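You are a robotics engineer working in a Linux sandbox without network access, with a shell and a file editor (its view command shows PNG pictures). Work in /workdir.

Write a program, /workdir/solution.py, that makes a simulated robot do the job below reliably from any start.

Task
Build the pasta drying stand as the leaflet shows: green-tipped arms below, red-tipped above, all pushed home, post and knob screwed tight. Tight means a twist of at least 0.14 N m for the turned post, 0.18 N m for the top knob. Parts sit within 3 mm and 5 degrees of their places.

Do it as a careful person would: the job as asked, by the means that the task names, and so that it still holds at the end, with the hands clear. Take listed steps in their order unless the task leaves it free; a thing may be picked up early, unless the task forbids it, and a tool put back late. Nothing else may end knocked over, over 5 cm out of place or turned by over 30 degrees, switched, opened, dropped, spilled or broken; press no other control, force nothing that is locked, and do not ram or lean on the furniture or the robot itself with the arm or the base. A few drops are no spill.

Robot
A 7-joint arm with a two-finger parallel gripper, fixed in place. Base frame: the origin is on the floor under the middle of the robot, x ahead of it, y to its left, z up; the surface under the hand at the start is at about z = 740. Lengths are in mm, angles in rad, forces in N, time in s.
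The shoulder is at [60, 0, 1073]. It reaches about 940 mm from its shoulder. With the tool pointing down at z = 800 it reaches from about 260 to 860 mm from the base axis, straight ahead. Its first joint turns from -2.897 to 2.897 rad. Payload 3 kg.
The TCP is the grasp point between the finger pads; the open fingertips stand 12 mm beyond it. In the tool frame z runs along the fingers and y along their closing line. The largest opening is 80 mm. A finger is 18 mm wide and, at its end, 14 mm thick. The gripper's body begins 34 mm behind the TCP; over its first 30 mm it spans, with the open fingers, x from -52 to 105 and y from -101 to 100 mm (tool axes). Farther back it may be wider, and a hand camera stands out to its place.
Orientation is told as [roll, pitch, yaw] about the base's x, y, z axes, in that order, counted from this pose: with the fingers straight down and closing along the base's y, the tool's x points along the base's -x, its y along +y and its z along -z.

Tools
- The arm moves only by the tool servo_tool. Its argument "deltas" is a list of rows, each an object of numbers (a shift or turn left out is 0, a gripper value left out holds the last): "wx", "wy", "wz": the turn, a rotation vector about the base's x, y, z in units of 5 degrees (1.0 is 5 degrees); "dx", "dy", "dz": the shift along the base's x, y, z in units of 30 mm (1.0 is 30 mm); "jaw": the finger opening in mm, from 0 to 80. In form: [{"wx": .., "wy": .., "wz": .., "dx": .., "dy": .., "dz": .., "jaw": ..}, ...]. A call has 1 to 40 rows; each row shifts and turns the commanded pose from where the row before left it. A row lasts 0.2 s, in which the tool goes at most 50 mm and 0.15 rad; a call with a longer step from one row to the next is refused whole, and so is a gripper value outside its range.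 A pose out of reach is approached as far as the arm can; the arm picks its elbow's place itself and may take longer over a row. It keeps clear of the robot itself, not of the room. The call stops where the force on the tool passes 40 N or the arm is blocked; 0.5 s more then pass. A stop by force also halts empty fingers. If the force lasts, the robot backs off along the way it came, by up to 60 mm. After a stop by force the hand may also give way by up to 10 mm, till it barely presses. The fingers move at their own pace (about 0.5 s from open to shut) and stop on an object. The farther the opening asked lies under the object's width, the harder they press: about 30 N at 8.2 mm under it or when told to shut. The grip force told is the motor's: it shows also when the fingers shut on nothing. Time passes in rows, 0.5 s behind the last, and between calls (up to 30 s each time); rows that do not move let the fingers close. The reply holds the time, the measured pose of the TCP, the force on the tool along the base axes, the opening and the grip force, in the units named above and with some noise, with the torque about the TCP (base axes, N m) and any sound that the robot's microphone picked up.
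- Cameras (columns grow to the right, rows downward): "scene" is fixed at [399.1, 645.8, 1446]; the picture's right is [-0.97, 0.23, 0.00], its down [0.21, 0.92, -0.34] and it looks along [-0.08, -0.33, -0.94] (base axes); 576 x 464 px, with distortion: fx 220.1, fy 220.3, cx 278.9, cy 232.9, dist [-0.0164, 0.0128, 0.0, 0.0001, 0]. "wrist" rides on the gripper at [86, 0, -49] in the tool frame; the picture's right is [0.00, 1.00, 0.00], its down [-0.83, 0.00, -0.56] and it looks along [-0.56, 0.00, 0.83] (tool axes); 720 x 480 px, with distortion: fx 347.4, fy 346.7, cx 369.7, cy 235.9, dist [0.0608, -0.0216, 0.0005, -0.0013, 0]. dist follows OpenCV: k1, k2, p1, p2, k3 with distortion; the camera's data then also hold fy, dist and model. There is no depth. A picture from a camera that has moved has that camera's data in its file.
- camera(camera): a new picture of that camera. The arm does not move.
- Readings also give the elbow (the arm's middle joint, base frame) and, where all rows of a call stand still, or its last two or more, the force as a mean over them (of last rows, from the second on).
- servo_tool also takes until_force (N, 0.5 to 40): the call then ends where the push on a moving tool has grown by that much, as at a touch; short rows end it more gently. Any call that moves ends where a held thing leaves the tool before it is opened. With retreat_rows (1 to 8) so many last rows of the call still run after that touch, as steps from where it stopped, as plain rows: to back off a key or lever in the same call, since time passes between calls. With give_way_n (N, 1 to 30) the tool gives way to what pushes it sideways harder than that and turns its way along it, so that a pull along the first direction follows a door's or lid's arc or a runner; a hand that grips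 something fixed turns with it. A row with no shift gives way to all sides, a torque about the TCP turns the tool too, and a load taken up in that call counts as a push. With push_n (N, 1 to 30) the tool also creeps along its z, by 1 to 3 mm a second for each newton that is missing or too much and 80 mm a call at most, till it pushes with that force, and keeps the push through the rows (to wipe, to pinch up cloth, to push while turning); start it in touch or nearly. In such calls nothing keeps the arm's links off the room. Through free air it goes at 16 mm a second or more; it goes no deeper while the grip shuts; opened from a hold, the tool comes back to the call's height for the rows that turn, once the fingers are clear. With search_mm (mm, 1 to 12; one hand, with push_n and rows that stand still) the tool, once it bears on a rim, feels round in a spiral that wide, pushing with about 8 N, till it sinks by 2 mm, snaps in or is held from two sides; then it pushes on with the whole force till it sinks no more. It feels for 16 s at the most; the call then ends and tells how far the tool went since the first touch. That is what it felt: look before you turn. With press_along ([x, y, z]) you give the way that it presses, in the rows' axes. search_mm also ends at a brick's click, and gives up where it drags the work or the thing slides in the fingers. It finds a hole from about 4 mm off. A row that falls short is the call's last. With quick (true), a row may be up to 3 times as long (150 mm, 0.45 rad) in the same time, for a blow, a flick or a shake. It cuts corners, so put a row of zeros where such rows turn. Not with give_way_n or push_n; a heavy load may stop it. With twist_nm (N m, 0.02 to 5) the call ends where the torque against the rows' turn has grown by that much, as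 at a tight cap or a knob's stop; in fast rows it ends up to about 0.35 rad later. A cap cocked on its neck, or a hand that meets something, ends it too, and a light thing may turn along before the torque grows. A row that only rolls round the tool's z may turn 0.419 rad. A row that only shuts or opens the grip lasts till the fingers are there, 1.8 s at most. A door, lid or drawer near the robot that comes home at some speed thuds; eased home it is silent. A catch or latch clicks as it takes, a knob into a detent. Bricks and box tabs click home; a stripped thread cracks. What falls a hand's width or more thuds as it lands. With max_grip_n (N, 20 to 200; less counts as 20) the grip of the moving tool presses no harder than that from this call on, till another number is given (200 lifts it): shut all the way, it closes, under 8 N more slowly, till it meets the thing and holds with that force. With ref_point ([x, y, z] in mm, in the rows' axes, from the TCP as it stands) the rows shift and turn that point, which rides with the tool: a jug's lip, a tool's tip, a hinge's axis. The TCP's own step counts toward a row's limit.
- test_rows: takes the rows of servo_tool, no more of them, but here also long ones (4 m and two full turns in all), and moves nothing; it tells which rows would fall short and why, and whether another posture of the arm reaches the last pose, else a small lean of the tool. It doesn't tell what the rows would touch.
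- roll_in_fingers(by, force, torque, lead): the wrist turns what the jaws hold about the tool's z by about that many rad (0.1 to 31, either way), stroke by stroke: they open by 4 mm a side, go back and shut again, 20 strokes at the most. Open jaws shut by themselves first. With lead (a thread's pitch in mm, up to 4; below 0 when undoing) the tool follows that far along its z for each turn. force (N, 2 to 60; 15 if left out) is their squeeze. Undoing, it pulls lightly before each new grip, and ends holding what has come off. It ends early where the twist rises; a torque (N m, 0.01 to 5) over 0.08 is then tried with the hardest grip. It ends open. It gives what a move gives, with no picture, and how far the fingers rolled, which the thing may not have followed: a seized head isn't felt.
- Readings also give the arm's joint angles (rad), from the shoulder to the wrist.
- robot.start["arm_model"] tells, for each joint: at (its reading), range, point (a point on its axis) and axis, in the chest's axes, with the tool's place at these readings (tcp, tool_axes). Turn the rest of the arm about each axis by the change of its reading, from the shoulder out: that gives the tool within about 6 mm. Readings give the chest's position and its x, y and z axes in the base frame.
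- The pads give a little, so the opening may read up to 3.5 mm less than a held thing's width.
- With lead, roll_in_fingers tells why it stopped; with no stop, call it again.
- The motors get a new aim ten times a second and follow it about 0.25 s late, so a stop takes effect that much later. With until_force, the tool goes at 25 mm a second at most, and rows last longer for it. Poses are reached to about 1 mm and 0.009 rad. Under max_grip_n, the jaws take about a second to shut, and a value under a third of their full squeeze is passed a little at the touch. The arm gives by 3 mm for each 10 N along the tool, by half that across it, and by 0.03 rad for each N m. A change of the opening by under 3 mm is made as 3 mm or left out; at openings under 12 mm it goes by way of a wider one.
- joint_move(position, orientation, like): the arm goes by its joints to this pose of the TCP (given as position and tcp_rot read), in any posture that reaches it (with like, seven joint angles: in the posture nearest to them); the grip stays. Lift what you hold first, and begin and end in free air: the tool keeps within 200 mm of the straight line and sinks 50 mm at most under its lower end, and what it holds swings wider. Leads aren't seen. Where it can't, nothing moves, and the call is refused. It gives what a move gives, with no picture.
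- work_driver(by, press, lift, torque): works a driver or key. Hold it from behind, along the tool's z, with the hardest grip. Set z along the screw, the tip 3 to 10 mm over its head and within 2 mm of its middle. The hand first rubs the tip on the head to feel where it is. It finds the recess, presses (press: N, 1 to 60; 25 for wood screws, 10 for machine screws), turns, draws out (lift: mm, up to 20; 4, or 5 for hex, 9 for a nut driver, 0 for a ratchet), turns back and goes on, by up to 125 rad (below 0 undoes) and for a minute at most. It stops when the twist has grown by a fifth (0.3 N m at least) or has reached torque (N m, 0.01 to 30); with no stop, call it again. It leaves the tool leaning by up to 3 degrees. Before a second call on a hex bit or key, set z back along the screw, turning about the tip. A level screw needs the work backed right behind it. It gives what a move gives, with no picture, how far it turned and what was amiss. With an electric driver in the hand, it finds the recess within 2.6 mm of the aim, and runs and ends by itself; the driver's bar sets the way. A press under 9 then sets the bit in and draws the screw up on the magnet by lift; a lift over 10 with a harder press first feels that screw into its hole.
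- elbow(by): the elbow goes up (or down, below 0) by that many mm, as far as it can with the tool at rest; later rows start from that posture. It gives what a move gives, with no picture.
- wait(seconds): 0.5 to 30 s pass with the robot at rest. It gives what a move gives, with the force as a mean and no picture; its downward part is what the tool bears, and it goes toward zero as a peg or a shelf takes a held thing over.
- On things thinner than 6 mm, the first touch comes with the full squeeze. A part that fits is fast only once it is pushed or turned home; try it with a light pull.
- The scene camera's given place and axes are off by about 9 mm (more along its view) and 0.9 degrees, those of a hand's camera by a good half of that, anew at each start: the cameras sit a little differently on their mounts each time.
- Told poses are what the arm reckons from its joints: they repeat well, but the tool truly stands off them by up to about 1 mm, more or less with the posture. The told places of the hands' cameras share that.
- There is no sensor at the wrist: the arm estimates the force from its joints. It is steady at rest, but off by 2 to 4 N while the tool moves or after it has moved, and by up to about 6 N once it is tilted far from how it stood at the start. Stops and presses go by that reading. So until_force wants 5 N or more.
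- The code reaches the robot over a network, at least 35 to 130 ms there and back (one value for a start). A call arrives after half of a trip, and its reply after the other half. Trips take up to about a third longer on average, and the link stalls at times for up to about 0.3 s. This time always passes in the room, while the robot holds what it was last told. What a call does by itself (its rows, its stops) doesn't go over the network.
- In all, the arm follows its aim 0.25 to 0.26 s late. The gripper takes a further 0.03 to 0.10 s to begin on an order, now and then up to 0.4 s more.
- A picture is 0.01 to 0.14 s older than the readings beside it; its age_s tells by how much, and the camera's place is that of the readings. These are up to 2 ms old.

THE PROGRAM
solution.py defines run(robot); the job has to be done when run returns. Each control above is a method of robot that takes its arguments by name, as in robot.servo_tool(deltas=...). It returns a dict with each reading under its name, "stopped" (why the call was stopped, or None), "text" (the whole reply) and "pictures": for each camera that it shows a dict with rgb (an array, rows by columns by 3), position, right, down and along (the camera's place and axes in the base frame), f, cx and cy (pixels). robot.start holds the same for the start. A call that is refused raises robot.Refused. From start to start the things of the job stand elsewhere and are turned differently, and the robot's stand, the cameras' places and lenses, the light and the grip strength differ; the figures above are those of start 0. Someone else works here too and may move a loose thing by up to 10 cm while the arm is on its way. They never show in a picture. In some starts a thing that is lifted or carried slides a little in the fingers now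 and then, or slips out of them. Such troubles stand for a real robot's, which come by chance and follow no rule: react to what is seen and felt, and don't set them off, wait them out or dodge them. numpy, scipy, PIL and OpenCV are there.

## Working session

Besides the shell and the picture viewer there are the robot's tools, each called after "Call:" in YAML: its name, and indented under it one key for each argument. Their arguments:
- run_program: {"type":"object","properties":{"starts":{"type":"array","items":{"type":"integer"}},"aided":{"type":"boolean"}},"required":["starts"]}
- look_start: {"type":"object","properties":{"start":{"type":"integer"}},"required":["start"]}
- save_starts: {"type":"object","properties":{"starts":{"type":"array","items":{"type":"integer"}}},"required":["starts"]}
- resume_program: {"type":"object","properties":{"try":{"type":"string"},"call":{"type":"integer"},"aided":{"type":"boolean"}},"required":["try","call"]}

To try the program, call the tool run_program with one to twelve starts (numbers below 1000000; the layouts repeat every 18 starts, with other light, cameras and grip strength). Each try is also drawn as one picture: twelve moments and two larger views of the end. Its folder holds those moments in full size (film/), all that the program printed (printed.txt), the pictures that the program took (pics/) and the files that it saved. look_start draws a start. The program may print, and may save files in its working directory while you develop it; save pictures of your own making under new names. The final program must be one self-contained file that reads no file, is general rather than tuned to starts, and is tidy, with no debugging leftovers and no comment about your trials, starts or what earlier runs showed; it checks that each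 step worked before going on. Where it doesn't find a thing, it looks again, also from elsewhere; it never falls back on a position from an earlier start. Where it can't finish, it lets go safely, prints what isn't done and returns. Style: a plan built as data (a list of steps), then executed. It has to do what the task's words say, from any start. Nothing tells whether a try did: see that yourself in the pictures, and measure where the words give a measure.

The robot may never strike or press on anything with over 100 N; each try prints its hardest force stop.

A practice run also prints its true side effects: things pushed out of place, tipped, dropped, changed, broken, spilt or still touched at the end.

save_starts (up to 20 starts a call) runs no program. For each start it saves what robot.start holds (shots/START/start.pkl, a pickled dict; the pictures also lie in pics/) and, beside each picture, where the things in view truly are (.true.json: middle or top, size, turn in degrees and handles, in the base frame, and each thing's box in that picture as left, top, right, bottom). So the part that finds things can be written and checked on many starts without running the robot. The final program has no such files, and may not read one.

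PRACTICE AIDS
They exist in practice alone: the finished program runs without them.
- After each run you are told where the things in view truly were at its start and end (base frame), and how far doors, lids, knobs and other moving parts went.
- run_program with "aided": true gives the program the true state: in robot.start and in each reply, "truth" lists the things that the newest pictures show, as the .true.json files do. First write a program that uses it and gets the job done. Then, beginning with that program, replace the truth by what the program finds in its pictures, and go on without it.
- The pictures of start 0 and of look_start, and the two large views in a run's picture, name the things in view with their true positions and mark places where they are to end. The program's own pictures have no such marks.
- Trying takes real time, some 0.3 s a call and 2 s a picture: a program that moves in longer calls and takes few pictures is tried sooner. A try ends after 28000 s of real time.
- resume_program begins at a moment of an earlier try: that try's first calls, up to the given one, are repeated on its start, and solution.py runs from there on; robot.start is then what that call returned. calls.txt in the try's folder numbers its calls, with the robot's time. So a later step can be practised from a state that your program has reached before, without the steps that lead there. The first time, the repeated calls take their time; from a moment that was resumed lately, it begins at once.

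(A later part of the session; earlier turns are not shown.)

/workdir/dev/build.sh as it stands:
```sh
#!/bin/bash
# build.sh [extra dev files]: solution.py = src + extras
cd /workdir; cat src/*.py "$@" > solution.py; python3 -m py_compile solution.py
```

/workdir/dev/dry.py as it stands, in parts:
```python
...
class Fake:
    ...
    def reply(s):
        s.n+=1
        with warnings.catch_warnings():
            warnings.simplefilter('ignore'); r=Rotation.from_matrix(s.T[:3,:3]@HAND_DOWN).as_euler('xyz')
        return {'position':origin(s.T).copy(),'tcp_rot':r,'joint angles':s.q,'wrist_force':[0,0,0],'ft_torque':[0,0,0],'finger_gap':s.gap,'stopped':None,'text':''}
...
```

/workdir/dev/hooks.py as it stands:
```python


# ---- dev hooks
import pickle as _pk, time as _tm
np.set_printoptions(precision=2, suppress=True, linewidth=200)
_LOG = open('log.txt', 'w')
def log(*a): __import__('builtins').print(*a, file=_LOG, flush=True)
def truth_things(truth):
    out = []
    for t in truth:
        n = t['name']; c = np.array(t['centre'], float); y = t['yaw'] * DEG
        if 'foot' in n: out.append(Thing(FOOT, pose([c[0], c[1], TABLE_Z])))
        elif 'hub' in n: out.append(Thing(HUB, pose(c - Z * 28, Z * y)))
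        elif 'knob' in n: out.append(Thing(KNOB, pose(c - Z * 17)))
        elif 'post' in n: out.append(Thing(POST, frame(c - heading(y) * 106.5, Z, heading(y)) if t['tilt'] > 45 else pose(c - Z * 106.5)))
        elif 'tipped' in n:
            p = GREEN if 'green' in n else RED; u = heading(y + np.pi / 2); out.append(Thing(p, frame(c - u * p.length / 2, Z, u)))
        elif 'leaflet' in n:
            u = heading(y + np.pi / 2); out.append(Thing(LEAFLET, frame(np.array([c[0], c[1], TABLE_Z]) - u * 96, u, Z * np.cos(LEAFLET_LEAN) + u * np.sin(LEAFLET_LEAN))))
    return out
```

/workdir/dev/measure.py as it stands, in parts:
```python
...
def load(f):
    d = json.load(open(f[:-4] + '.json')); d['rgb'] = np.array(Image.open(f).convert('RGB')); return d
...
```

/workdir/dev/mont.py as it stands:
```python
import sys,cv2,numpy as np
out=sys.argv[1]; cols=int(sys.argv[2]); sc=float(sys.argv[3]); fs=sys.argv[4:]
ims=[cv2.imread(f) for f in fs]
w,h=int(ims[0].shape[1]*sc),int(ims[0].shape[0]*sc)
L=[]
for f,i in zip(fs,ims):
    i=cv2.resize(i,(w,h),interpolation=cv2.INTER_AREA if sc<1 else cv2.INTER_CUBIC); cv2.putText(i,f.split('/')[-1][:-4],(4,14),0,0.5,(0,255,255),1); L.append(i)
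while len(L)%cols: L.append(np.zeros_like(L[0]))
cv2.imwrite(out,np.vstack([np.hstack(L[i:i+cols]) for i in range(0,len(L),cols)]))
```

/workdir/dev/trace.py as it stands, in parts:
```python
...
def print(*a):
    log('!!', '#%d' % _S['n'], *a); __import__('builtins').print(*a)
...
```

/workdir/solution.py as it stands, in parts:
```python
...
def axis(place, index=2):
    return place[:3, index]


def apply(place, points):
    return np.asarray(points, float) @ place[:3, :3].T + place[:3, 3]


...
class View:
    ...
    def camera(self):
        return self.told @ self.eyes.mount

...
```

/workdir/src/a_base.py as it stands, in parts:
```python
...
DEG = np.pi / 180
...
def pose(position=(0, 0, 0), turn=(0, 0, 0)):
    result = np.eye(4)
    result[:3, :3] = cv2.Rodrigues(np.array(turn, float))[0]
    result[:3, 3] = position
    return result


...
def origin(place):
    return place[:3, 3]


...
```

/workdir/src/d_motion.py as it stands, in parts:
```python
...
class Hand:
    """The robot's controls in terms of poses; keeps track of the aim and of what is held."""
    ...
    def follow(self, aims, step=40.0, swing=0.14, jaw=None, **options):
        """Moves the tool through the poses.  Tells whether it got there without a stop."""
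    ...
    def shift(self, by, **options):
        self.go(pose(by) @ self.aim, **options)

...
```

View /workdir/dev/m426.png

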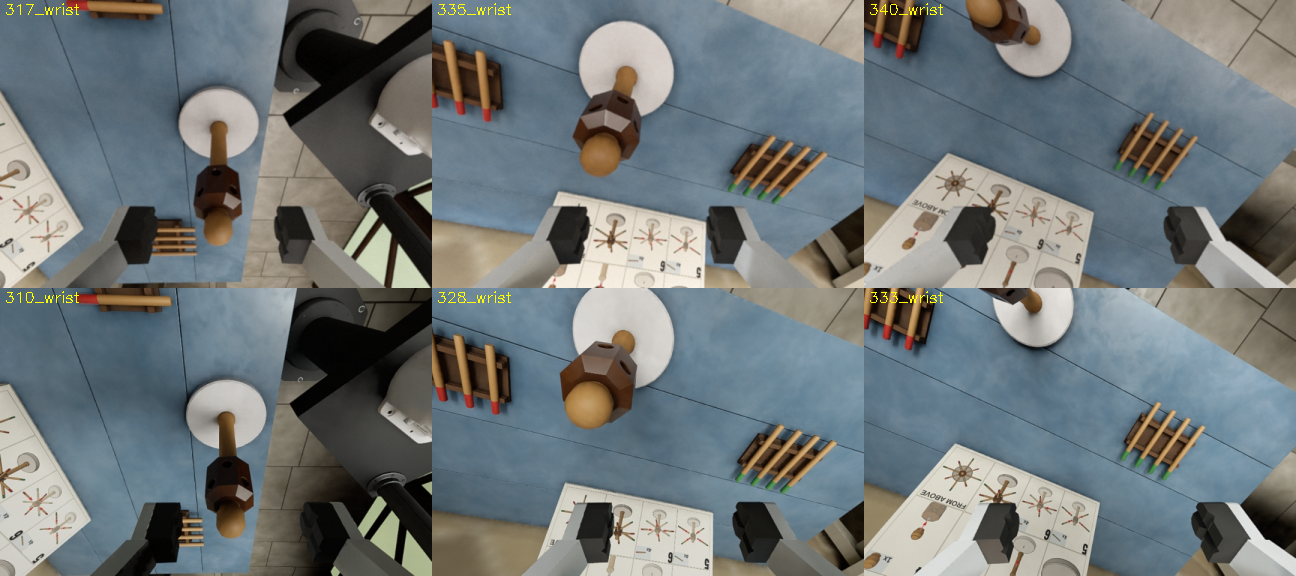

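Call:
run_program:
  starts: [425,427,428,429,430,433]
  aided: false

```text
start 425: the program ran to its end; ended at 1154 s after 579 calls; force stops 0; side effects: none; picture: runs/056_start425/film.png
truly, at the start (base frame, mm): marble foot middle [264.0, 479.0, 758.0], turned -133.0 degrees; arm hub middle [371.0, 398.0, 768.0], turned 41.0 degrees; long green-tipped arm middle [86.0, 783.0, 764.0], turned -45.0 degrees; long green-tipped arm middle [116.0, 754.0, 764.0], turned -45.0 degrees; long green-tipped arm middle [146.0, 724.0, 764.0], turned -45.0 degrees; long green-tipped arm middle [175.0, 694.0, 764.0], turned -45.0 degrees; short red-tipped arm middle [553.0, 317.0, 764.0], turned -45.0 degrees; short red-tipped arm middle [583.0, 287.0, 764.0], turned -45.0 degrees; short red-tipped arm middle [612.0, 258.0, 764.0], turned -45.0 degrees; short red-tipped arm middle [642.0, 228.0, 764.0], turned -45.0 degrees; turned post middle [187.0, 632.0, 758.0], turned -161.0 degrees; top knob middle [514.0, 430.0, 757.0], turned -161.0 degrees
truly, at the end (base frame, mm): marble foot middle [264.0, 481.0, 758.0], turned -149.0 degrees; arm hub middle [264.0, 481.0, 935.0], turned 51.0 degrees; long green-tipped arm middle [192.0, 539.0, 921.0], turned 51.0 degrees; long green-tipped arm middle [323.0, 552.0, 921.0], turned -40.0 degrees; long green-tipped arm middle [204.0, 410.0, 921.0], turned 139.0 degrees; long green-tipped arm middle [335.0, 419.0, 921.0], turned -131.0 degrees; short red-tipped arm middle [258.0, 553.0, 943.0], turned 5.0 degrees; short red-tipped arm middle [189.0, 472.0, 943.0], turned 97.0 degrees; short red-tipped arm middle [336.0, 489.0, 943.0], turned -84.0 degrees; short red-tipped arm middle [272.0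, 408.0, 943.0], turned -173.0 degrees; turned post middle [264.0, 481.0, 869.0], turned -37.0 degrees; top knob middle [264.0, 481.0, 980.0], turned 177.0 degrees
The stand is built.

start 427: the program ran to its end; ended at 1202 s after 610 calls; force stops 0; side effects: none; picture: runs/056_start427/film.png
truly, at the start (base frame, mm): marble foot middle [320.0, 542.0, 758.0], turned -48.0 degrees; arm hub middle [235.0, 315.0, 768.0], turned 150.0 degrees; long green-tipped arm middle [-20.0, 819.0, 764.0], turned -45.0 degrees; long green-tipped arm middle [10.0, 789.0, 764.0], turned -45.0 degrees; long green-tipped arm middle [39.0, 759.0, 764.0], turned -45.0 degrees; long green-tipped arm middle [69.0, 730.0, 764.0], turned -45.0 degrees; short red-tipped arm middle [447.0, 352.0, 764.0], turned -45.0 degrees; short red-tipped arm middle [477.0, 323.0, 764.0], turned -45.0 degrees; short red-tipped arm middle [506.0, 293.0, 764.0], turned -45.0 degrees; short red-tipped arm middle [536.0, 263.0, 764.0], turned -45.0 degrees; turned post middle [140.0, 692.0, 758.0], turned -122.0 degrees; top knob middle [259.0, 677.0, 757.0], turned 106.0 degrees
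truly, at the end (base frame, mm): marble foot middle [250.0, 567.0, 758.0], turned -43.0 degrees; arm hub middle [250.0, 567.0, 935.0], turned 156.0 degrees; long green-tipped arm middle [165.0, 604.0, 921.0], turned 66.0 degrees; long green-tipped arm middle [286.0, 652.0, 921.0], turned -23.0 degrees; long green-tipped arm middle [213.0, 482.0, 920.0], turned 157.0 degrees; long green-tipped arm middle [335.0, 531.0, 921.0], turned -112.0 degrees; short red-tipped arm middle [224.0, 635.0, 943.0], turned 21.0 degrees; short red-tipped arm middle [182.0, 541.0, 943.0], turned 111.0 degrees; short red-tipped arm middle [318.0, 592.0, 943.0], turned -70.0 degrees; short red-tipped arm middle [276.0, 499.0, 943.0], turned -158.0 degrees; turned post middle [250.0, 567.0, 869.0], turned -14.0 degrees; top knob middle [250.0, 567.0, 980.0], turned 85.0 degrees
The stand is built.

start 428: the program ran to its end; ended at 1191 s after 584 calls; force stops 0; side effects: none; picture: runs/056_start428/film.png
truly, at the start (base frame, mm): marble foot middle [270.0, 331.0, 758.0], turned -144.0 degrees; arm hub middle [513.0, 407.0, 768.0], turned 26.0 degrees; long green-tipped arm middle [51.0, 748.0, 764.0], turned -45.0 degrees; long green-tipped arm middle [81.0, 718.0, 764.0], turned -45.0 degrees; long green-tipped arm middle [110.0, 689.0, 764.0], turned -45.0 degrees; long green-tipped arm middle [140.0, 659.0, 764.0], turned -45.0 degrees; short red-tipped arm middle [518.0, 281.0, 764.0], turned -45.0 degrees; short red-tipped arm middle [547.0, 252.0, 764.0], turned -45.0 degrees; short red-tipped arm middle [577.0, 222.0, 764.0], turned -45.0 degrees; short red-tipped arm middle [607.0, 192.0, 764.0], turned -45.0 degrees; turned post middle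 [436.0, 530.0, 758.0], turned -1.0 degrees; top knob middle [282.0, 601.0, 757.0], turned -110.0 degrees
truly, at the end (base frame, mm): marble foot middle [299.0, 473.0, 758.0], turned -141.0 degrees; arm hub middle [299.0, 473.0, 935.0], turned 57.0 degrees; long green-tipped arm middle [221.0, 524.0, 921.0], turned 57.0 degrees; long green-tipped arm middle [350.0, 551.0, 922.0], turned -33.0 degrees; long green-tipped arm middle [249.0, 396.0, 920.0], turned 147.0 degrees; long green-tipped arm middle [377.0, 423.0, 921.0], turned -123.0 degrees; short red-tipped arm middle [284.0, 544.0, 943.0], turned 12.0 degrees; short red-tipped arm middle [228.0, 458.0, 943.0], turned 102.0 degrees; short red-tipped arm middle [370.0, 489.0, 943.0], turned -78.0 degrees; short red-tipped arm middle [314.0, 402.0, 943.0], turned -168.0 degrees; turned post middle [299.0, 473.0, 869.0], turned 73.0 degrees; top knob middle [299.0, 473.0, 980.0], turned -150.0 degrees
The stand is built.

start 429: the program ran to its end; ended at 1159 s after 593 calls; force stops 0; side effects: none; picture: runs/056_start429/film.png
truly, at the start (base frame, mm): marble foot middle [350.0, 525.0, 758.0], turned -115.0 degrees; arm hub middle [642.0, 180.0, 768.0], turned 5.0 degrees; long green-tipped arm middle [-20.0, 819.0, 764.0], turned -45.0 degrees; long green-tipped arm middle [10.0, 789.0, 764.0], turned -45.0 degrees; long green-tipped arm middle [39.0, 759.0, 764.0], turned -45.0 degrees; long green-tipped arm middle [69.0, 730.0, 764.0], turned -45.0 degrees; short red-tipped arm middle [447.0, 352.0, 764.0], turned -45.0 degrees; short red-tipped arm middle [477.0, 323.0, 764.0], turned -45.0 degrees; short red-tipped arm middle [506.0, 293.0, 764.0], turned -45.0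 degrees; short red-tipped arm middle [536.0, 263.0, 764.0], turned -45.0 degrees; turned post middle [95.0, 545.0, 758.0], turned 56.0 degrees; top knob middle [493.0, 469.0, 757.0], turned 127.0 degrees
truly, at the end (base frame, mm): marble foot middle [245.0, 562.0, 758.0], turned -113.0 degrees; arm hub middle [245.0, 562.0, 935.0], turned 64.0 degrees; long green-tipped arm middle [162.0, 603.0, 921.0], turned 64.0 degrees; long green-tipped arm middle [286.0, 645.0, 921.0], turned -26.0 degrees; long green-tipped arm middle [204.0, 479.0, 921.0], turned 154.0 degrees; long green-tipped arm middle [328.0, 522.0, 921.0], turned -115.0 degrees; short red-tipped arm middle [221.0, 631.0, 943.0], turned 19.0 degrees; short red-tipped arm middle [176.0, 539.0, 943.0], turned 108.0 degrees; short red-tipped arm middle [314.0, 586.0, 943.0], turned -71.0 degrees; short red-tipped arm middle [268.0, 493.0, 943.0], turned -161.0 degrees; turned post middle [245.0, 562.0, 869.0], turned 172.0 degrees; top knob middle [245.0, 562.0, 980.0], turned 113.0 degrees
The stand is built.

start 430: the program ran to its end; ended at 645 s after 342 calls; force stops 0; side effects: pasta hub on the floor; picture: runs/056_start430/film.png
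truly, at the start (base frame, mm): marble foot middle [466.0, 109.0, 758.0], turned -151.0 degrees; arm hub middle [626.0, -54.0, 768.0], turned 170.0 degrees; long green-tipped arm middle [565.0, 543.0, 764.0], turned -90.0 degrees; long green-tipped arm middle [565.0, 501.0, 764.0], turned -90.0 degrees; long green-tipped arm middle [565.0, 459.0, 764.0], turned -90.0 degrees; long green-tipped arm middle [565.0, 417.0, 764.0], turned -90.0 degrees; short red-tipped arm middle [565.0, -117.0, 764.0], turned -90.0 degrees; short red-tipped arm middle [565.0, -159.0, 764.0], turned -90.0 degrees; short red-tipped arm middle [565.0, -201.0, 764.0], turned -90.0 degrees; short red-tipped arm middle [565.0, -243.0, 764.0], turned -90.0 degrees; turned post middle [629.0, 56.0, 758.0], turned -135.0 degrees; top knob middle [606.0, 324.0, 757.0], turned 43.0 degrees
truly, at the end (base frame, mm): marble foot middle [460.0, 115.0, 758.0], turned -166.0 degrees; long green-tipped arm middle [565.0, 543.0, 764.0], turned -90.0 degrees; long green-tipped arm middle [565.0, 501.0, 764.0], turned -90.0 degrees; long green-tipped arm middle [565.0, 459.0, 764.0], turned -90.0 degrees; long green-tipped arm middle [565.0, 417.0, 764.0], turned -90.0 degrees; short red-tipped arm middle [565.0, -117.0, 764.0], turned -90.0 degrees; short red-tipped arm middle [565.0, -159.0, 764.0], turned -90.0 degrees; short red-tipped arm middle [565.0, -201.0, 764.0], turned -90.0 degrees; short red-tipped arm middle [565.0, -243.0, 764.0], turned -90.0 degrees; turned post middle [460.0, 115.0, 869.0], turned -141.0 degrees; top knob middle [606.0, 324.0, 757.0], turned 43.0 degrees
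Setback in 'stand the post on the foot's stud': the post slipped out of the fingers
Setback in 'stand the post on the foot's stud': there is no room for the hand
Setback in 'slide the hub onto the pin': the hub is not on the stand
Setback in 'slide the hub onto the pin': no hub is to be seen
Setback in 'slide the hub onto the pin': no hub is to be seen
Setback in 'slide the hub onto the pin': no hub is to be seen
Setback in 'slide the hub onto the pin': no hub is to be seen
Setback in 'slide the hub onto the pin': no hub is to be seen
Setback in 'slide the hub onto the pin': no hub is to be seen
Setback in 'slide the hub onto the pin': no hub is to be seen
Setback in 'slide the hub onto the pin': no hub is to be seen
Not done: slide the hub onto the pin; set the knob on the pin; screw the knob down; tighten the knob; make room round the stand; push green-tipped arm 1 home; push green-tipped arm 2 home; push green-tipped arm 3 home; push green-tipped arm 4 home; push red-tipped arm 1 home; push red-tipped arm 2 home; push red-tipped arm 3 home; push red-tipped arm 4 home; check that the post and the knob are still tight; check that all the arms are still home

start 433: the program ran to its end; ended at 1167 s after 587 calls; force stops 0; side effects: none; picture: runs/056_start433/film.png
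truly, at the start (base frame, mm): marble foot middle [242.0, 568.0, 758.0], turned 49.0 degrees; arm hub middle [383.0, 446.0, 768.0], turned 24.0 degrees; long green-tipped arm middle [121.0, 819.0, 764.0], turned -45.0 degrees; long green-tipped arm middle [151.0, 789.0, 764.0], turned -45.0 degrees; long green-tipped arm middle [181.0, 759.0, 764.0], turned -45.0 degrees; long green-tipped arm middle [211.0, 730.0, 764.0], turned -45.0 degrees; short red-tipped arm middle [588.0, 352.0, 764.0], turned -45.0 degrees; short red-tipped arm middle [618.0, 323.0, 764.0], turned -45.0 degrees; short red-tipped arm middle [648.0, 293.0, 764.0], turned -45.0 degrees; short red-tipped arm middle [677.0, 263.0, 764.0], turned -45.0 degrees; turned post middle [437.0, 691.0, 758.0], turned -60.0 degrees; top knob middle [412.0, 315.0, 757.0], turned -142.0 degrees
truly, at the end (base frame, mm): marble foot middle [239.0, 538.0, 758.0], turned 46.0 degrees; arm hub middle [239.0, 538.0, 935.0], turned 22.0 degrees; long green-tipped arm middle [205.0, 624.0, 922.0], turned 22.0 degrees; long green-tipped arm middle [325.0, 573.0, 921.0], turned -68.0 degrees; long green-tipped arm middle [154.0, 503.0, 921.0], turned 112.0 degrees; long green-tipped arm middle [275.0, 453.0, 921.0], turned -158.0 degrees; short red-tipped arm middle [173.0, 566.0, 943.0], turned 67.0 degrees; short red-tipped arm middle [267.0, 606.0, 943.0], turned -23.0 degrees; short red-tipped arm middle [211.0, 471.0, 943.0], turned 157.0 degrees; short red-tipped arm middle [306.0, 510.0, 943.0], turned -113.0 degrees; turned post middle [239.0, 538.0, 869.0], turned 147.0 degrees; top knob middle [239.0, 538.0, 980.0], turned -132.0 degrees
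The stand is built.
```

View /workdir/runs/056_start430/film.png

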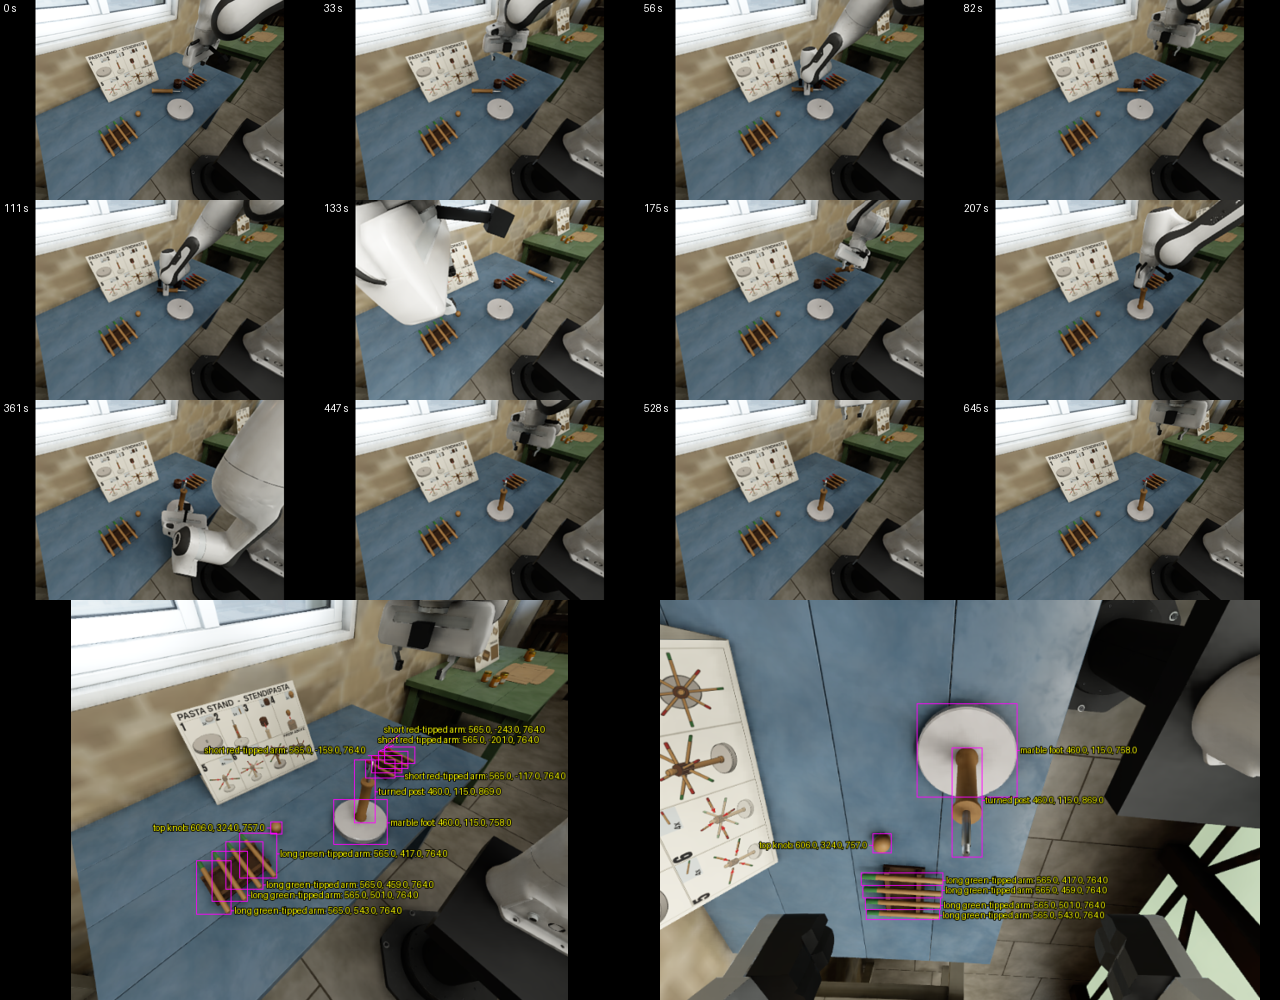

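```bash
cd /workdir; cat > dev/camlist.py <<'EOF'
import sys,glob,json
r=sys.argv[1]; lo,hi=int(sys.argv[2]),int(sys.argv[3])
calls=[l.split() for l in open(f'/workdir/runs/{r}/calls.txt')]
files=iter(sorted(glob.glob(f'/workdir/runs/{r}/pics/*_wrist.json'),key=lambda f:int(f.split('/')[-1][:-11]))[1:])
for c in calls:
    s=f'{c[0]} {c[1]} {c[3][:5]}'
    if c[3]=='camera':
        f=next(files); s+=' ['+f.split('/')[-1][:-11]+'] '+str([round(v) for v in json.load(open(f))['position']])
    if lo<=int(c[0])<=hi: print(s,end='; ')
print()
EOF
python3 dev/camlist.py 056_start430 125 225; timeout 250 python3 dev/measure.py 056_start425 425 264 481 51
```

```text
125 192.2 camer [148] [374, 304, 1122]; 126 194.5 joint; 127 194.6 camer [151] [286, 60, 1122]; 128 198.6 joint; 129 198.7 camer [153] [484, -106, 1122]; 130 202.1 joint; 131 202.2 camer [155] [382, 86, 1088]; 132 203.8 servo; 133 207.2 servo; 134 208.0 servo; 135 208.8 servo; 136 209.6 servo; 137 210.4 servo; 138 211.2 servo; 139 212.1 servo; 140 213.5 servo; 141 214.5 servo; 142 215.8 servo; 143 253.8 roll_; 144 291.3 roll_; 145 343.2 roll_; 146 344.3 servo; 147 345.7 servo; 148 347.8 joint; 149 347.9 camer [177] [374, 304, 1122]; 150 350.1 joint; 151 350.3 camer [179] [286, 60, 1121]; 152 354.3 joint; 153 354.4 camer [181] [484, -106, 1122]; 154 355.8 servo; 155 357.5 joint; 156 359.1 joint; 157 361.3 servo; 158 361.4 camer [186] [375, 216, 949]; 159 362.4 servo; 160 365.9 servo; 161 366.7 servo; 162 367.5 servo; 163 369.1 servo; 164 370.1 servo; 165 370.9 servo; 166 371.9 servo; 167 372.9 servo; 168 373.9 servo; 169 375.0 servo; 170 376.0 servo; 171 377.0 servo; 172 378.4 servo; 173 380.0 servo; 174 381.6 servo; 175 382.6 servo; 176 383.4 servo; 177 384.5 servo; 178 385.5 servo; 179 386.9 servo; 180 387.7 servo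; 181 389.1 servo; 182 392.6 joint; 183 392.6 camer [213] [367, 308, 1122]; 184 394.9 joint; 185 395.0 camer [215] [285, 64, 1121]; 186 399.0 joint; 187 399.1 camer [217] [484, -101, 1121]; 188 401.7 joint; 189 401.8 camer [219] [608, -137, 912]; 190 402.9 servo; 191 406.3 servo; 192 407.1 servo; 193 408.7 servo; 194 410.2 servo; 195 411.0 servo; 196 412.1 servo; 197 414.2 servo; 198 415.9 joint; 199 416.9 servo; 200 417.0 camer [231] [479, 31, 1098]; 201 419.2 servo; 202 420.0 servo; 203 420.8 servo; 204 421.6 servo; 205 422.4 servo; 206 424.0 servo; 207 427.8 servo; 208 429.3 servo; 209 430.3 servo; 210 431.7 servo; 211 432.5 servo; 212 434.1 servo; 213 439.3 joint; 214 439.4 camer [246] [366, 309, 1122]; 215 441.7 joint; 216 441.8 camer [248] [285, 65, 1121]; 217 445.8 joint; 218 445.9 camer [250] [483, -99, 1121]; 219 447.2 servo; 220 450.4 joint; 221 450.5 camer [254] [472, 118, 1249]; 222 452.3 joint; 223 452.4 camer [256] [348, 317, 1249]; 224 454.5 joint; 225 454.6 camer [258] [473, -115, 1249]; 
core {'wood': np.float64(0.91), 'dark': np.float64(0.72), 'bright': np.float64(0.91)} [263.7 481.1 740. ]
green [321.9 551.9 920.3] along -1.4 dz -0.7 droop 0.2 q 0.91
green [191.9 538.7 920.2] along -1.0 dz -0.8 droop 0.3 q 0.93
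green [203.7 411.2 919.9] along -0.9 dz -1.1 droop 0.4 q 0.93
green [333.6 420.2 920.1] along -0.4 dz -0.9 droop 0.3 q 0.95
red-t [257.3 552.8 942.6] along -1.0 dz -2.4 droop 2.1 q 0.90
red-t [188.9 472.6 942. ] along 2.2 dz -3.0 droop 2.6 q 0.91
red-t [271.4 409.1 942.4] along -0.5 dz -2.6 droop 2.2 q 0.92
red-t [335.2 488.9 942.4] along -1.1 dz -2.6 droop 2.1 q 0.88
```

```bash
cd /workdir; p=runs/056_start430/pics; python3 dev/mont.py dev/m430.png 2 0.9 $p/217_wrist.png $p/219_wrist.png $p/231_wrist.png $p/248_wrist.png; python3 dev/camlist.py 056_start425 425 580 | sed 's/servo/s/g'
```

```text
425 904.5 s; 426 905.3 s; 427 906.0 s; 428 907.4 s; 429 908.4 s; 430 908.4 camer [470] [647, 353, 813]; 431 909.4 s; 432 910.5 s; 433 912.5 s; 434 919.3 joint; 435 920.4 s; 436 921.2 s; 437 921.2 camer [477] [72, 425, 993]; 438 923.9 s; 439 924.6 s; 440 925.4 s; 441 926.1 s; 442 926.9 s; 443 927.7 s; 444 928.9 s; 445 935.2 s; 446 935.3 camer [487] [93, 430, 994]; 447 943.9 s; 448 945.1 s; 449 946.1 s; 450 947.2 s; 451 948.3 joint; 452 949.5 s; 453 949.5 camer [494] [73, 424, 1119]; 454 957.2 joint; 455 958.7 s; 456 958.8 camer [497] [676, 323, 898]; 457 959.8 s; 458 963.1 s; 459 963.9 s; 460 964.7 s; 461 965.5 s; 462 966.8 s; 463 967.8 s; 464 967.8 camer [505] [676, 324, 814]; 465 968.7 s; 466 969.6 s; 467 971.5 s; 468 974.5 joint; 469 975.4 s; 470 976.2 s; 471 976.2 camer [513] [448, 538, 995]; 472 977.1 s; 473 977.9 s; 474 978.6 s; 475 979.4 s; 476 980.2 s; 477 980.9 s; 478 982.1 s; 479 988.5 s; 480 988.5 camer [522] [429, 532, 996]; 481 997.3 s; 482 998.4 s; 483 1000.2 s; 484 1001.5 s; 485 1002.6 joint; 486 1003.8 s; 487 1003.9 camer [529] [448, 539, 1119]; 488 1008.8 joint; 489 1008.8 camer [531] [706, 293, 898]; 490 1009.8 s; 491 1013.2 s; 492 1014.0 s; 493 1014.7 s; 494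 1015.5 s; 495 1016.3 s; 496 1017.0 s; 497 1017.8 s; 498 1019.0 s; 499 1019.9 s; 500 1020.0 camer [542] [707, 294, 813]; 501 1020.8 s; 502 1021.8 s; 503 1023.7 s; 504 1026.1 joint; 505 1028.5 joint; 506 1029.7 s; 507 1030.6 s; 508 1030.7 camer [551] [313, 294, 995]; 509 1033.3 s; 510 1034.5 s; 511 1041.6 s; 512 1041.7 camer [555] [308, 312, 995]; 513 1050.3 s; 514 1051.5 s; 515 1053.1 s; 516 1054.4 s; 517 1055.6 joint; 518 1056.6 s; 519 1056.7 camer [562] [314, 292, 1119]; 520 1058.6 joint; 521 1058.7 camer [564] [293, 401, 1118]; 522 1059.7 s; 523 1063.1 s; 524 1063.8 s; 525 1065.4 s; 526 1066.4 s; 527 1067.2 s; 528 1068.1 s; 529 1069.1 s; 530 1070.0 s; 531 1071.0 s; 532 1072.0 s; 533 1073.0 s; 534 1074.3 s; 535 1075.9 s; 536 1077.5 s; 537 1078.5 s; 538 1079.2 s; 539 1080.2 s; 540 1081.2 s; 541 1082.1 s; 542 1083.1 s; 543 1084.2 s; 544 1085.3 s; 545 1086.7 s; 546 1087.5 s; 547 1088.8 s; 548 1092.0 joint; 549 1092.1 camer [593] [53, 528, 1121]; 550 1095.1 joint; 551 1095.1 camer [595] [180, 282, 1121]; 552 1098.2 joint; 553 1098.2 camer [597] [445, 364, 1121]; 554 1102.5 joint; 555 1103.5 s; 556 1103.5 camer [600] [416, 358, 1119]; 557 1107.3 joint; 558 1108.1 s; 559 1108.1 camer [603] [138, 331, 1120]; 560 1113.8 joint; 561 1114.6 s; 562 1114.7 camer [606] [388, 631, 1120]; 563 1122.8 joint; 564 1123.5 s; 565 1123.6 camer [609] [112, 606, 1119]; 566 1131.8 joint; 567 1132.6 s; 568 1132.6 camer [612] [245, 677, 1120]; 569 1137.3 joint; 570 1141.1 joint; 571 1141.9 s; 572 1142.0 camer [617] [68, 463, 1119]; 573 1147.9 joint; 574 1148.7 s; 575 1148.7 camer [620] [459, 498, 1119]; 576 1152.1 joint; 577 1152.9 s; 578 1153.0 camer [623] [280, 286, 1119]; 579 1154.4 s; 
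```

View /workdir/dev/m430.png

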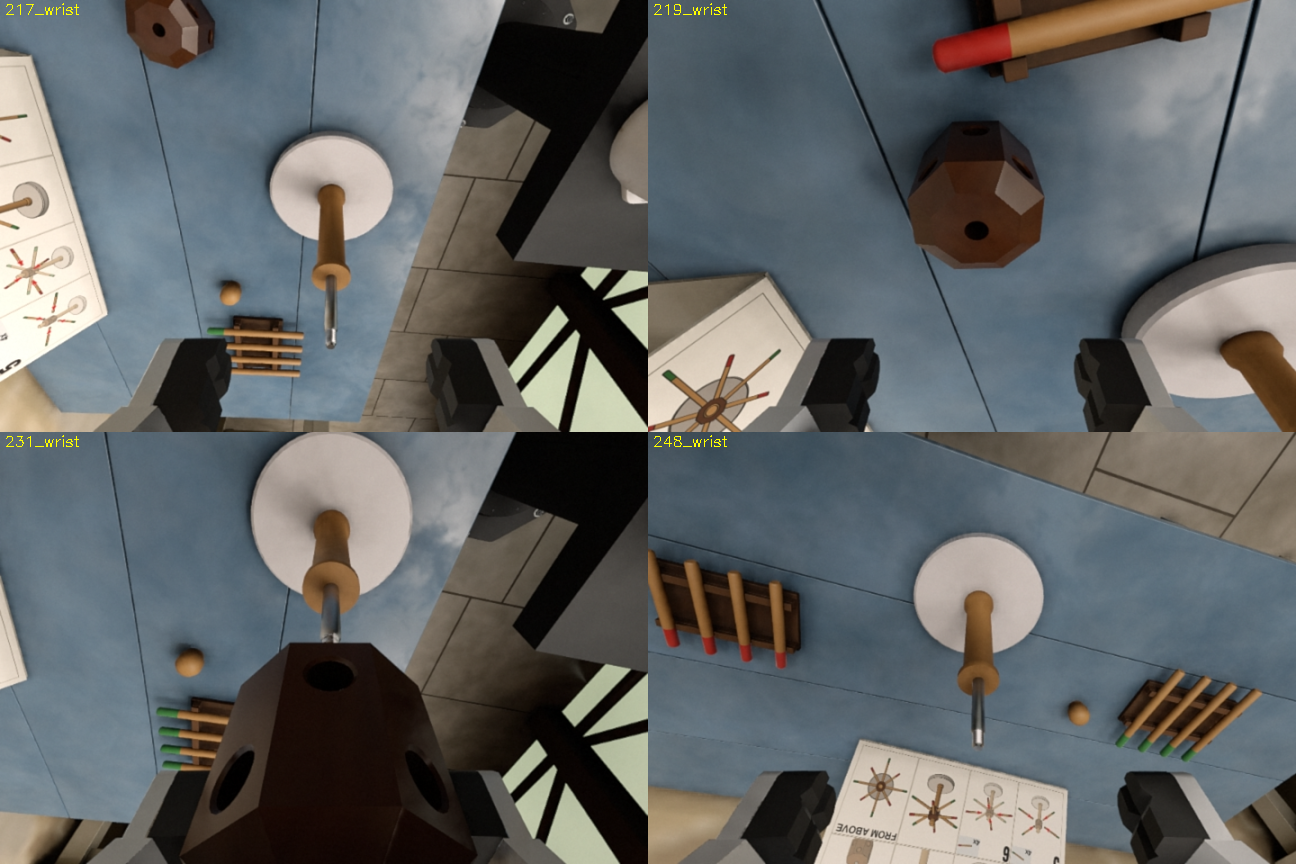

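```bash
cd /workdir; cat > dev/probe.py <<'EOF'
def run(robot):
    s = robot.start
    print({k: s.get(k) for k in ('t', 'position', 'wrist_force', 'ft_torque', 'finger_gap', 'finger_force', 'stopped')})
    print([l for l in s['text'].split('\n') if any(w in l for w in ('sound', 'heard', 'thud', 'click'))])
    r = robot.camera(camera='wrist')
    print([(t['name'], t['centre'], t['tilt']) for t in r.get('truth', []) if 'hub' in t['name'] or 'post' in t['name']])
EOF
cp dev/probe.py solution.py
```

```text
(no output)
```

Call:
resume_program:
  try: "056_start430"
  call: 209
  aided: true

```text
start 430: the program ran to its end; ended at 430 s after 1 calls; force stops 0; side effects: pasta hub is still touched; picture: runs/057_start430/film.png
truly, at the start (base frame, mm): marble foot middle [466.0, 109.0, 758.0], turned -151.0 degrees; arm hub middle [626.0, -54.0, 768.0], turned 170.0 degrees; long green-tipped arm middle [565.0, 543.0, 764.0], turned -90.0 degrees; long green-tipped arm middle [565.0, 501.0, 764.0], turned -90.0 degrees; long green-tipped arm middle [565.0, 459.0, 764.0], turned -90.0 degrees; long green-tipped arm middle [565.0, 417.0, 764.0], turned -90.0 degrees; short red-tipped arm middle [565.0, -117.0, 764.0], turned -90.0 degrees; short red-tipped arm middle [565.0, -159.0, 764.0], turned -90.0 degrees; short red-tipped arm middle [565.0, -201.0, 764.0], turned -90.0 degrees; short red-tipped arm middle [565.0, -243.0, 764.0], turned -90.0 degrees; turned post middle [629.0, 56.0, 758.0], turned -135.0 degrees; top knob middle [606.0, 324.0, 757.0], turned 43.0 degrees
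truly, at the end (base frame, mm): marble foot middle [460.0, 115.0, 761.0], turned -166.0 degrees; arm hub middle [453.0, 114.0, 938.0], turned -168.0 degrees; long green-tipped arm middle [565.0, 543.0, 764.0], turned -90.0 degrees; long green-tipped arm middle [565.0, 501.0, 764.0], turned -90.0 degrees; long green-tipped arm middle [565.0, 459.0, 764.0], turned -90.0 degrees; long green-tipped arm middle [565.0, 417.0, 764.0], turned -90.0 degrees; turned post middle [456.0, 114.0, 872.0], turned -141.0 degrees; top knob middle [606.0, 324.0, 757.0], turned 43.0 degrees
{'t': 430.3, 'position': [462.7, 115.8, 947.7], 'wrist_force': [4.7, 0.8, 4.8], 'ft_torque': [0.35, 0.14, 0.0], 'finger_gap': 79.0, 'finger_force': 0.0, 'stopped': None}
[]
[('arm hub', [453.0, 114.0, 938.0], 2), ('turned post', [456.0, 114.0, 872.0], 2)]
```

Call:
resume_program:
  try: "056_start430"
  call: 210
  aided: true

```text
start 430: the program ran to its end; ended at 432 s after 1 calls; force stops 0; side effects: pasta hub is still touched; picture: runs/058_start430/film.png
truly, at the start (base frame, mm): marble foot middle [466.0, 109.0, 758.0], turned -151.0 degrees; arm hub middle [626.0, -54.0, 768.0], turned 170.0 degrees; long green-tipped arm middle [565.0, 543.0, 764.0], turned -90.0 degrees; long green-tipped arm middle [565.0, 501.0, 764.0], turned -90.0 degrees; long green-tipped arm middle [565.0, 459.0, 764.0], turned -90.0 degrees; long green-tipped arm middle [565.0, 417.0, 764.0], turned -90.0 degrees; short red-tipped arm middle [565.0, -117.0, 764.0], turned -90.0 degrees; short red-tipped arm middle [565.0, -159.0, 764.0], turned -90.0 degrees; short red-tipped arm middle [565.0, -201.0, 764.0], turned -90.0 degrees; short red-tipped arm middle [565.0,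 -243.0, 764.0], turned -90.0 degrees; turned post middle [629.0, 56.0, 758.0], turned -135.0 degrees; top knob middle [606.0, 324.0, 757.0], turned 43.0 degrees
truly, at the end (base frame, mm): marble foot middle [460.0, 115.0, 758.0], turned -166.0 degrees; arm hub middle [451.0, 113.0, 1003.0], turned -168.0 degrees; long green-tipped arm middle [565.0, 543.0, 764.0], turned -90.0 degrees; long green-tipped arm middle [565.0, 501.0, 764.0], turned -90.0 degrees; long green-tipped arm middle [565.0, 459.0, 764.0], turned -90.0 degrees; long green-tipped arm middle [565.0, 417.0, 764.0], turned -90.0 degrees; short red-tipped arm middle [565.0, -117.0, 764.0], turned -90.0 degrees; short red-tipped arm middle [565.0, -159.0, 764.0], turned -90.0 degrees; short red-tipped arm middle [565.0, -201.0, 764.0], turned -90.0 degrees; short red-tipped arm middle [565.0, -243.0, 764.0], turned -90.0 degrees; turned post middle [460.0, 115.0, 869.0], turned -141.0 degrees; top knob middle [606.0, 324.0, 757.0], turned 43.0 degrees
{'t': 431.7, 'position': [459.8, 114.8, 1016.5], 'wrist_force': [-0.2, 0.0, -0.2], 'ft_torque': [0.16, -0.02, 0.08], 'finger_gap': 79.6, 'finger_force': 0.3, 'stopped': None}
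[]
[('arm hub', [451.0, 113.0, 1003.0], 5), ('turned post', [460.0, 115.0, 869.0], 0)]
```

```bash
cd /workdir; grep -B1 -A1 "short open" runs/*/log.txt | cut -c1-170 | head -30; grep -c "" runs/04[0-9]*/log.txt | wc -l
cat > /tmp/probe2.py <<'EOF'
def run(robot):
    robot.start = dict(robot.start, arm_model=_pk.load(open('/workdir/runs/051_start324/model.pkl', 'rb')))
    w = robot.wait(seconds=0.5); robot.start = dict(w, arm_model=robot.start['arm_model'])
    hand = Hand(robot)
    def show(tag):
        r = robot.camera(camera='wrist')
        print(tag, origin(hand.place), hand.force, hand.torque, hand.gap, [(t['centre'], t['tilt']) for t in r.get('truth', []) if 'hub' in t['name']])
    show('open')
    hand.aim = pose((459.8, 114.8, 946.5)) @ pose(-origin(hand.place)) @ hand.place
    hand.follow([hand.aim @ pose(turn=Y * side * 3 * DEG) for side in (1, -1, 0)]); show('rocked')
    hand.shift(Z * 12); show('lifted')
EOF
dev/build.sh dev/hooks.py /tmp/probe2.py
```

```text
29
```

Call:
resume_program:
  try: "056_start430"
  call: 209
  aided: true

```text
start 430: the program ran to its end; ended at 434 s after 6 calls; force stops 0; side effects: pasta hub is still touched; picture: runs/059_start430/film.png
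truly, at the start (base frame, mm): marble foot middle [466.0, 109.0, 758.0], turned -151.0 degrees; arm hub middle [626.0, -54.0, 768.0], turned 170.0 degrees; long green-tipped arm middle [565.0, 543.0, 764.0], turned -90.0 degrees; long green-tipped arm middle [565.0, 501.0, 764.0], turned -90.0 degrees; long green-tipped arm middle [565.0, 459.0, 764.0], turned -90.0 degrees; long green-tipped arm middle [565.0, 417.0, 764.0], turned -90.0 degrees; short red-tipped arm middle [565.0, -117.0, 764.0], turned -90.0 degrees; short red-tipped arm middle [565.0, -159.0, 764.0], turned -90.0 degrees; short red-tipped arm middle [565.0, -201.0, 764.0], turned -90.0 degrees; short red-tipped arm middle [565.0, -243.0, 764.0], turned -90.0 degrees; turned post middle [629.0, 56.0, 758.0], turned -135.0 degrees; top knob middle [606.0, 324.0, 757.0], turned 43.0 degrees
truly, at the end (base frame, mm): marble foot middle [455.0, 117.0, 760.0], turned -163.0 degrees; arm hub middle [451.0, 115.0, 947.0], turned -168.0 degrees; long green-tipped arm middle [565.0, 543.0, 764.0], turned -90.0 degrees; long green-tipped arm middle [565.0, 501.0, 764.0], turned -90.0 degrees; long green-tipped arm middle [565.0, 459.0, 764.0], turned -90.0 degrees; long green-tipped arm middle [565.0, 417.0, 764.0], turned -90.0 degrees; short red-tipped arm middle [565.0, -159.0, 764.0], turned -90.0 degrees; turned post middle [453.0, 116.0, 870.0], turned -138.0 degrees; top knob middle [606.0, 324.0, 757.0], turned 43.0 degrees
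open [462.7 115.8 947.7] [5.1 0.6 2.6] [ 0.29  0.06 -0.02] 79.0 [([453.0, 114.0, 938.0], 2)]
rocked [461.7 116.6 946.8] [3.7 3.1 0.7] [ 0.19  0.18 -0.1 ] 79.0 [([452.0, 115.0, 937.0], 2)]
lifted [461.  116.6 957.6] [ 2.7  2.1 -2.2] [ 0.17  0.01 -0.05] 79.2 [([451.0, 115.0, 947.0], 1)]
```

```bash
cd /workdir; ls runs/059_start430/pics runs/058_start430/pics; ls runs | grep -E "^0(28|29|3[0-2])" | tr '\n' ' '; f=$(ls runs/059_start430/pics/*wrist.png | tail -3 | head -1); g=$(ls runs/058_start430/pics/*wrist.png | tail -1); python3 dev/mont.py dev/m430b.png 2 1.0 $f $g
```

```text
runs/058_start430/pics:
245_wrist.json
245_wrist.png

runs/059_start430/pics:
245_wrist.json
245_wrist.png
247_wrist.json
247_wrist.png
249_wrist.json
249_wrist.png
028_start0 028_start1 028_start10 028_start11 028_start4 028_start5 028_start8 028_start9 029_start4 030_start4 031_start4 032_start4 
```

View /workdir/dev/m430b.png

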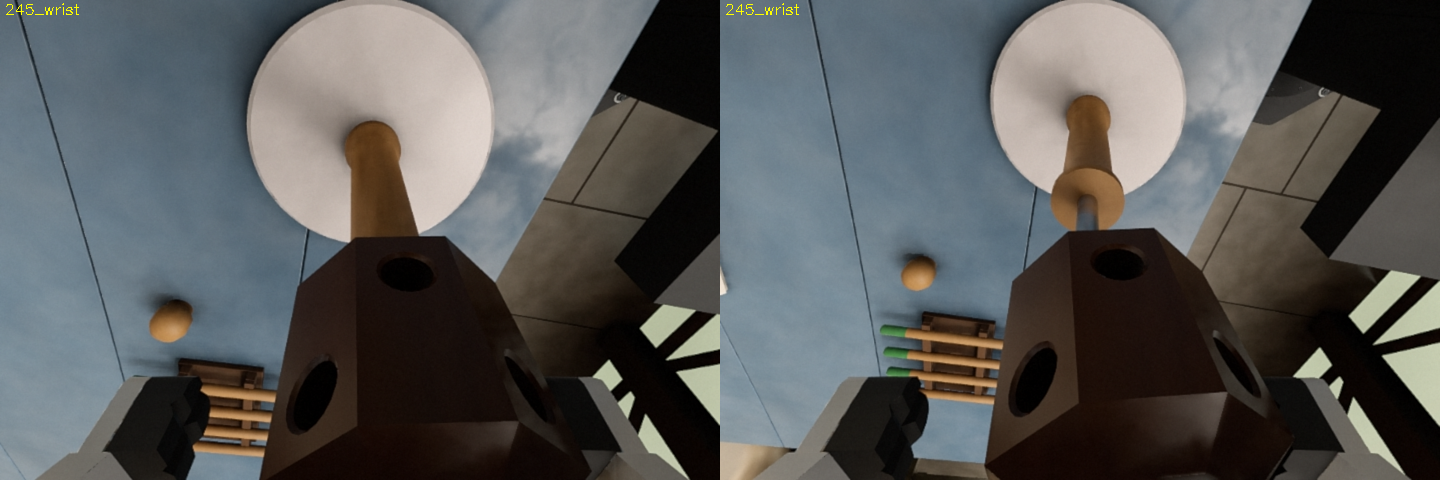

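```bash
cd /workdir; cat > /tmp/probe2.py <<'EOF'
def run(robot):
    model = _pk.load(open('/workdir/runs/051_start324/model.pkl', 'rb'))
    robot.start = dict(robot.wait(seconds=0.5), arm_model=model)
    hand = Hand(robot)
    def show(tag):
        r = robot.camera(camera='wrist'); h = [t for t in r.get('truth', []) if 'hub' in t['name']][0]
        y = apply(inv(hand.place), h['centre'])[1]
        print(tag, origin(hand.place), hand.force, hand.gap, h['centre'], h['tilt'], 'aside %.1f' % y, hand.reply['stopped'])
        return abs(y) < 4
    show('open')
    hand.aim = pose(-axis(hand.place, 1) * 0) @ hand.place
    home = hand.aim
    exec(open('/tmp/man.py').read())
EOF
cat > /tmp/man.py <<'EOF'
for d in (4, 7, 10):
    hand.follow([pose(-Z * d) @ home], step=2); 
    if show('down %d' % d): break
hand.follow([home], step=3); show('back')
hand.shift(Z * 12); show('lifted')
EOF
python3 - <<'EOF'
s=open('/tmp/probe2.py').read().replace("    exec(open('/tmp/man.py').read())\n", ''.join('    '+l for l in open('/tmp/man.py')))
open('/tmp/probe3.py','w').write(s)
EOF
cat > dev/mk_probe.sh <<'EOF'
#!/bin/bash
cd /workdir; python3 -c "
s=open('/tmp/probe2.py').read().replace('''    exec(open('/tmp/man.py').read())\n''', ''.join('    '+l for l in open('/tmp/man.py')))
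open('/tmp/probe3.py','w').write(s)"; dev/build.sh dev/hooks.py /tmp/probe3.py
EOF
chmod +x dev/mk_probe.sh; dev/mk_probe.sh; tail -8 solution.py; for r in 029 030 031 032; do echo $r; cat runs/${r}_start4/log.txt 2>/dev/null | cut -c1-170 | head -12; done
```

```text
    show('open')
    hand.aim = pose(-axis(hand.place, 1) * 0) @ hand.place
    home = hand.aim
    for d in (4, 7, 10):
        hand.follow([pose(-Z * d) @ home], step=2); 
        if show('down %d' % d): break
    hand.follow([home], step=3); show('back')
    hand.shift(Z * 12); show('lifted')
029
030
031
032
```

Call:
resume_program:
  try: "056_start430"
  call: 209
  aided: true

```text
start 430: the program ran to its end; ended at 437 s after 12 calls; force stops 0; side effects: none; picture: runs/060_start430/film.png
truly, at the start (base frame, mm): marble foot middle [466.0, 109.0, 758.0], turned -151.0 degrees; arm hub middle [626.0, -54.0, 768.0], turned 170.0 degrees; long green-tipped arm middle [565.0, 543.0, 764.0], turned -90.0 degrees; long green-tipped arm middle [565.0, 501.0, 764.0], turned -90.0 degrees; long green-tipped arm middle [565.0, 459.0, 764.0], turned -90.0 degrees; long green-tipped arm middle [565.0, 417.0, 764.0], turned -90.0 degrees; short red-tipped arm middle [565.0, -117.0, 764.0], turned -90.0 degrees; short red-tipped arm middle [565.0, -159.0, 764.0], turned -90.0 degrees; short red-tipped arm middle [565.0, -201.0, 764.0], turned -90.0 degrees; short red-tipped arm middle [565.0, -243.0, 764.0], turned -90.0 degrees; turned post middle [629.0, 56.0, 758.0], turned -135.0 degrees; top knob middle [606.0, 324.0, 757.0], turned 43.0 degrees
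truly, at the end (base frame, mm): marble foot middle [461.0, 115.0, 758.0], turned -166.0 degrees; arm hub middle [461.0, 115.0, 935.0], turned -178.0 degrees; long green-tipped arm middle [565.0, 543.0, 764.0], turned -90.0 degrees; long green-tipped arm middle [565.0, 501.0, 764.0], turned -90.0 degrees; long green-tipped arm middle [565.0, 459.0, 764.0], turned -90.0 degrees; long green-tipped arm middle [565.0, 417.0, 764.0], turned -90.0 degrees; short red-tipped arm middle [565.0, -117.0, 764.0], turned -90.0 degrees; short red-tipped arm middle [565.0, -159.0, 764.0], turned -90.0 degrees; turned post middle [461.0, 115.0, 869.0], turned -141.0 degrees; top knob middle [606.0, 324.0, 757.0], turned 43.0 degrees
open [462.7 115.8 947.7] [5.1 0.6 2.6] 79.0 [453.0, 114.0, 938.0] 2 aside 9.9 None
down 4 [463.5 115.9 947.3] [ 6.8  1.3 11.7] 78.8 [454.0, 114.0, 938.0] 2 aside 9.6 None
down 7 [463.9 116.2 947. ] [ 7.7  1.8 16.2] 78.8 [454.0, 114.0, 938.0] 2 aside 10.1 None
down 10 [465.  116.6 946.6] [ 9.1  1.7 23.4] 78.5 [455.0, 114.0, 937.0] 2 aside 10.2 None
back [461.8 115.8 947.8] [6.1 2.  5.1] 79.0 [452.0, 114.0, 938.0] 2 aside 9.9 None
lifted [459.9 115.2 957.3] [-0.5  0.8 -0.8] 79.6 [461.0, 115.0, 935.0] 0 aside -1.0 None
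```

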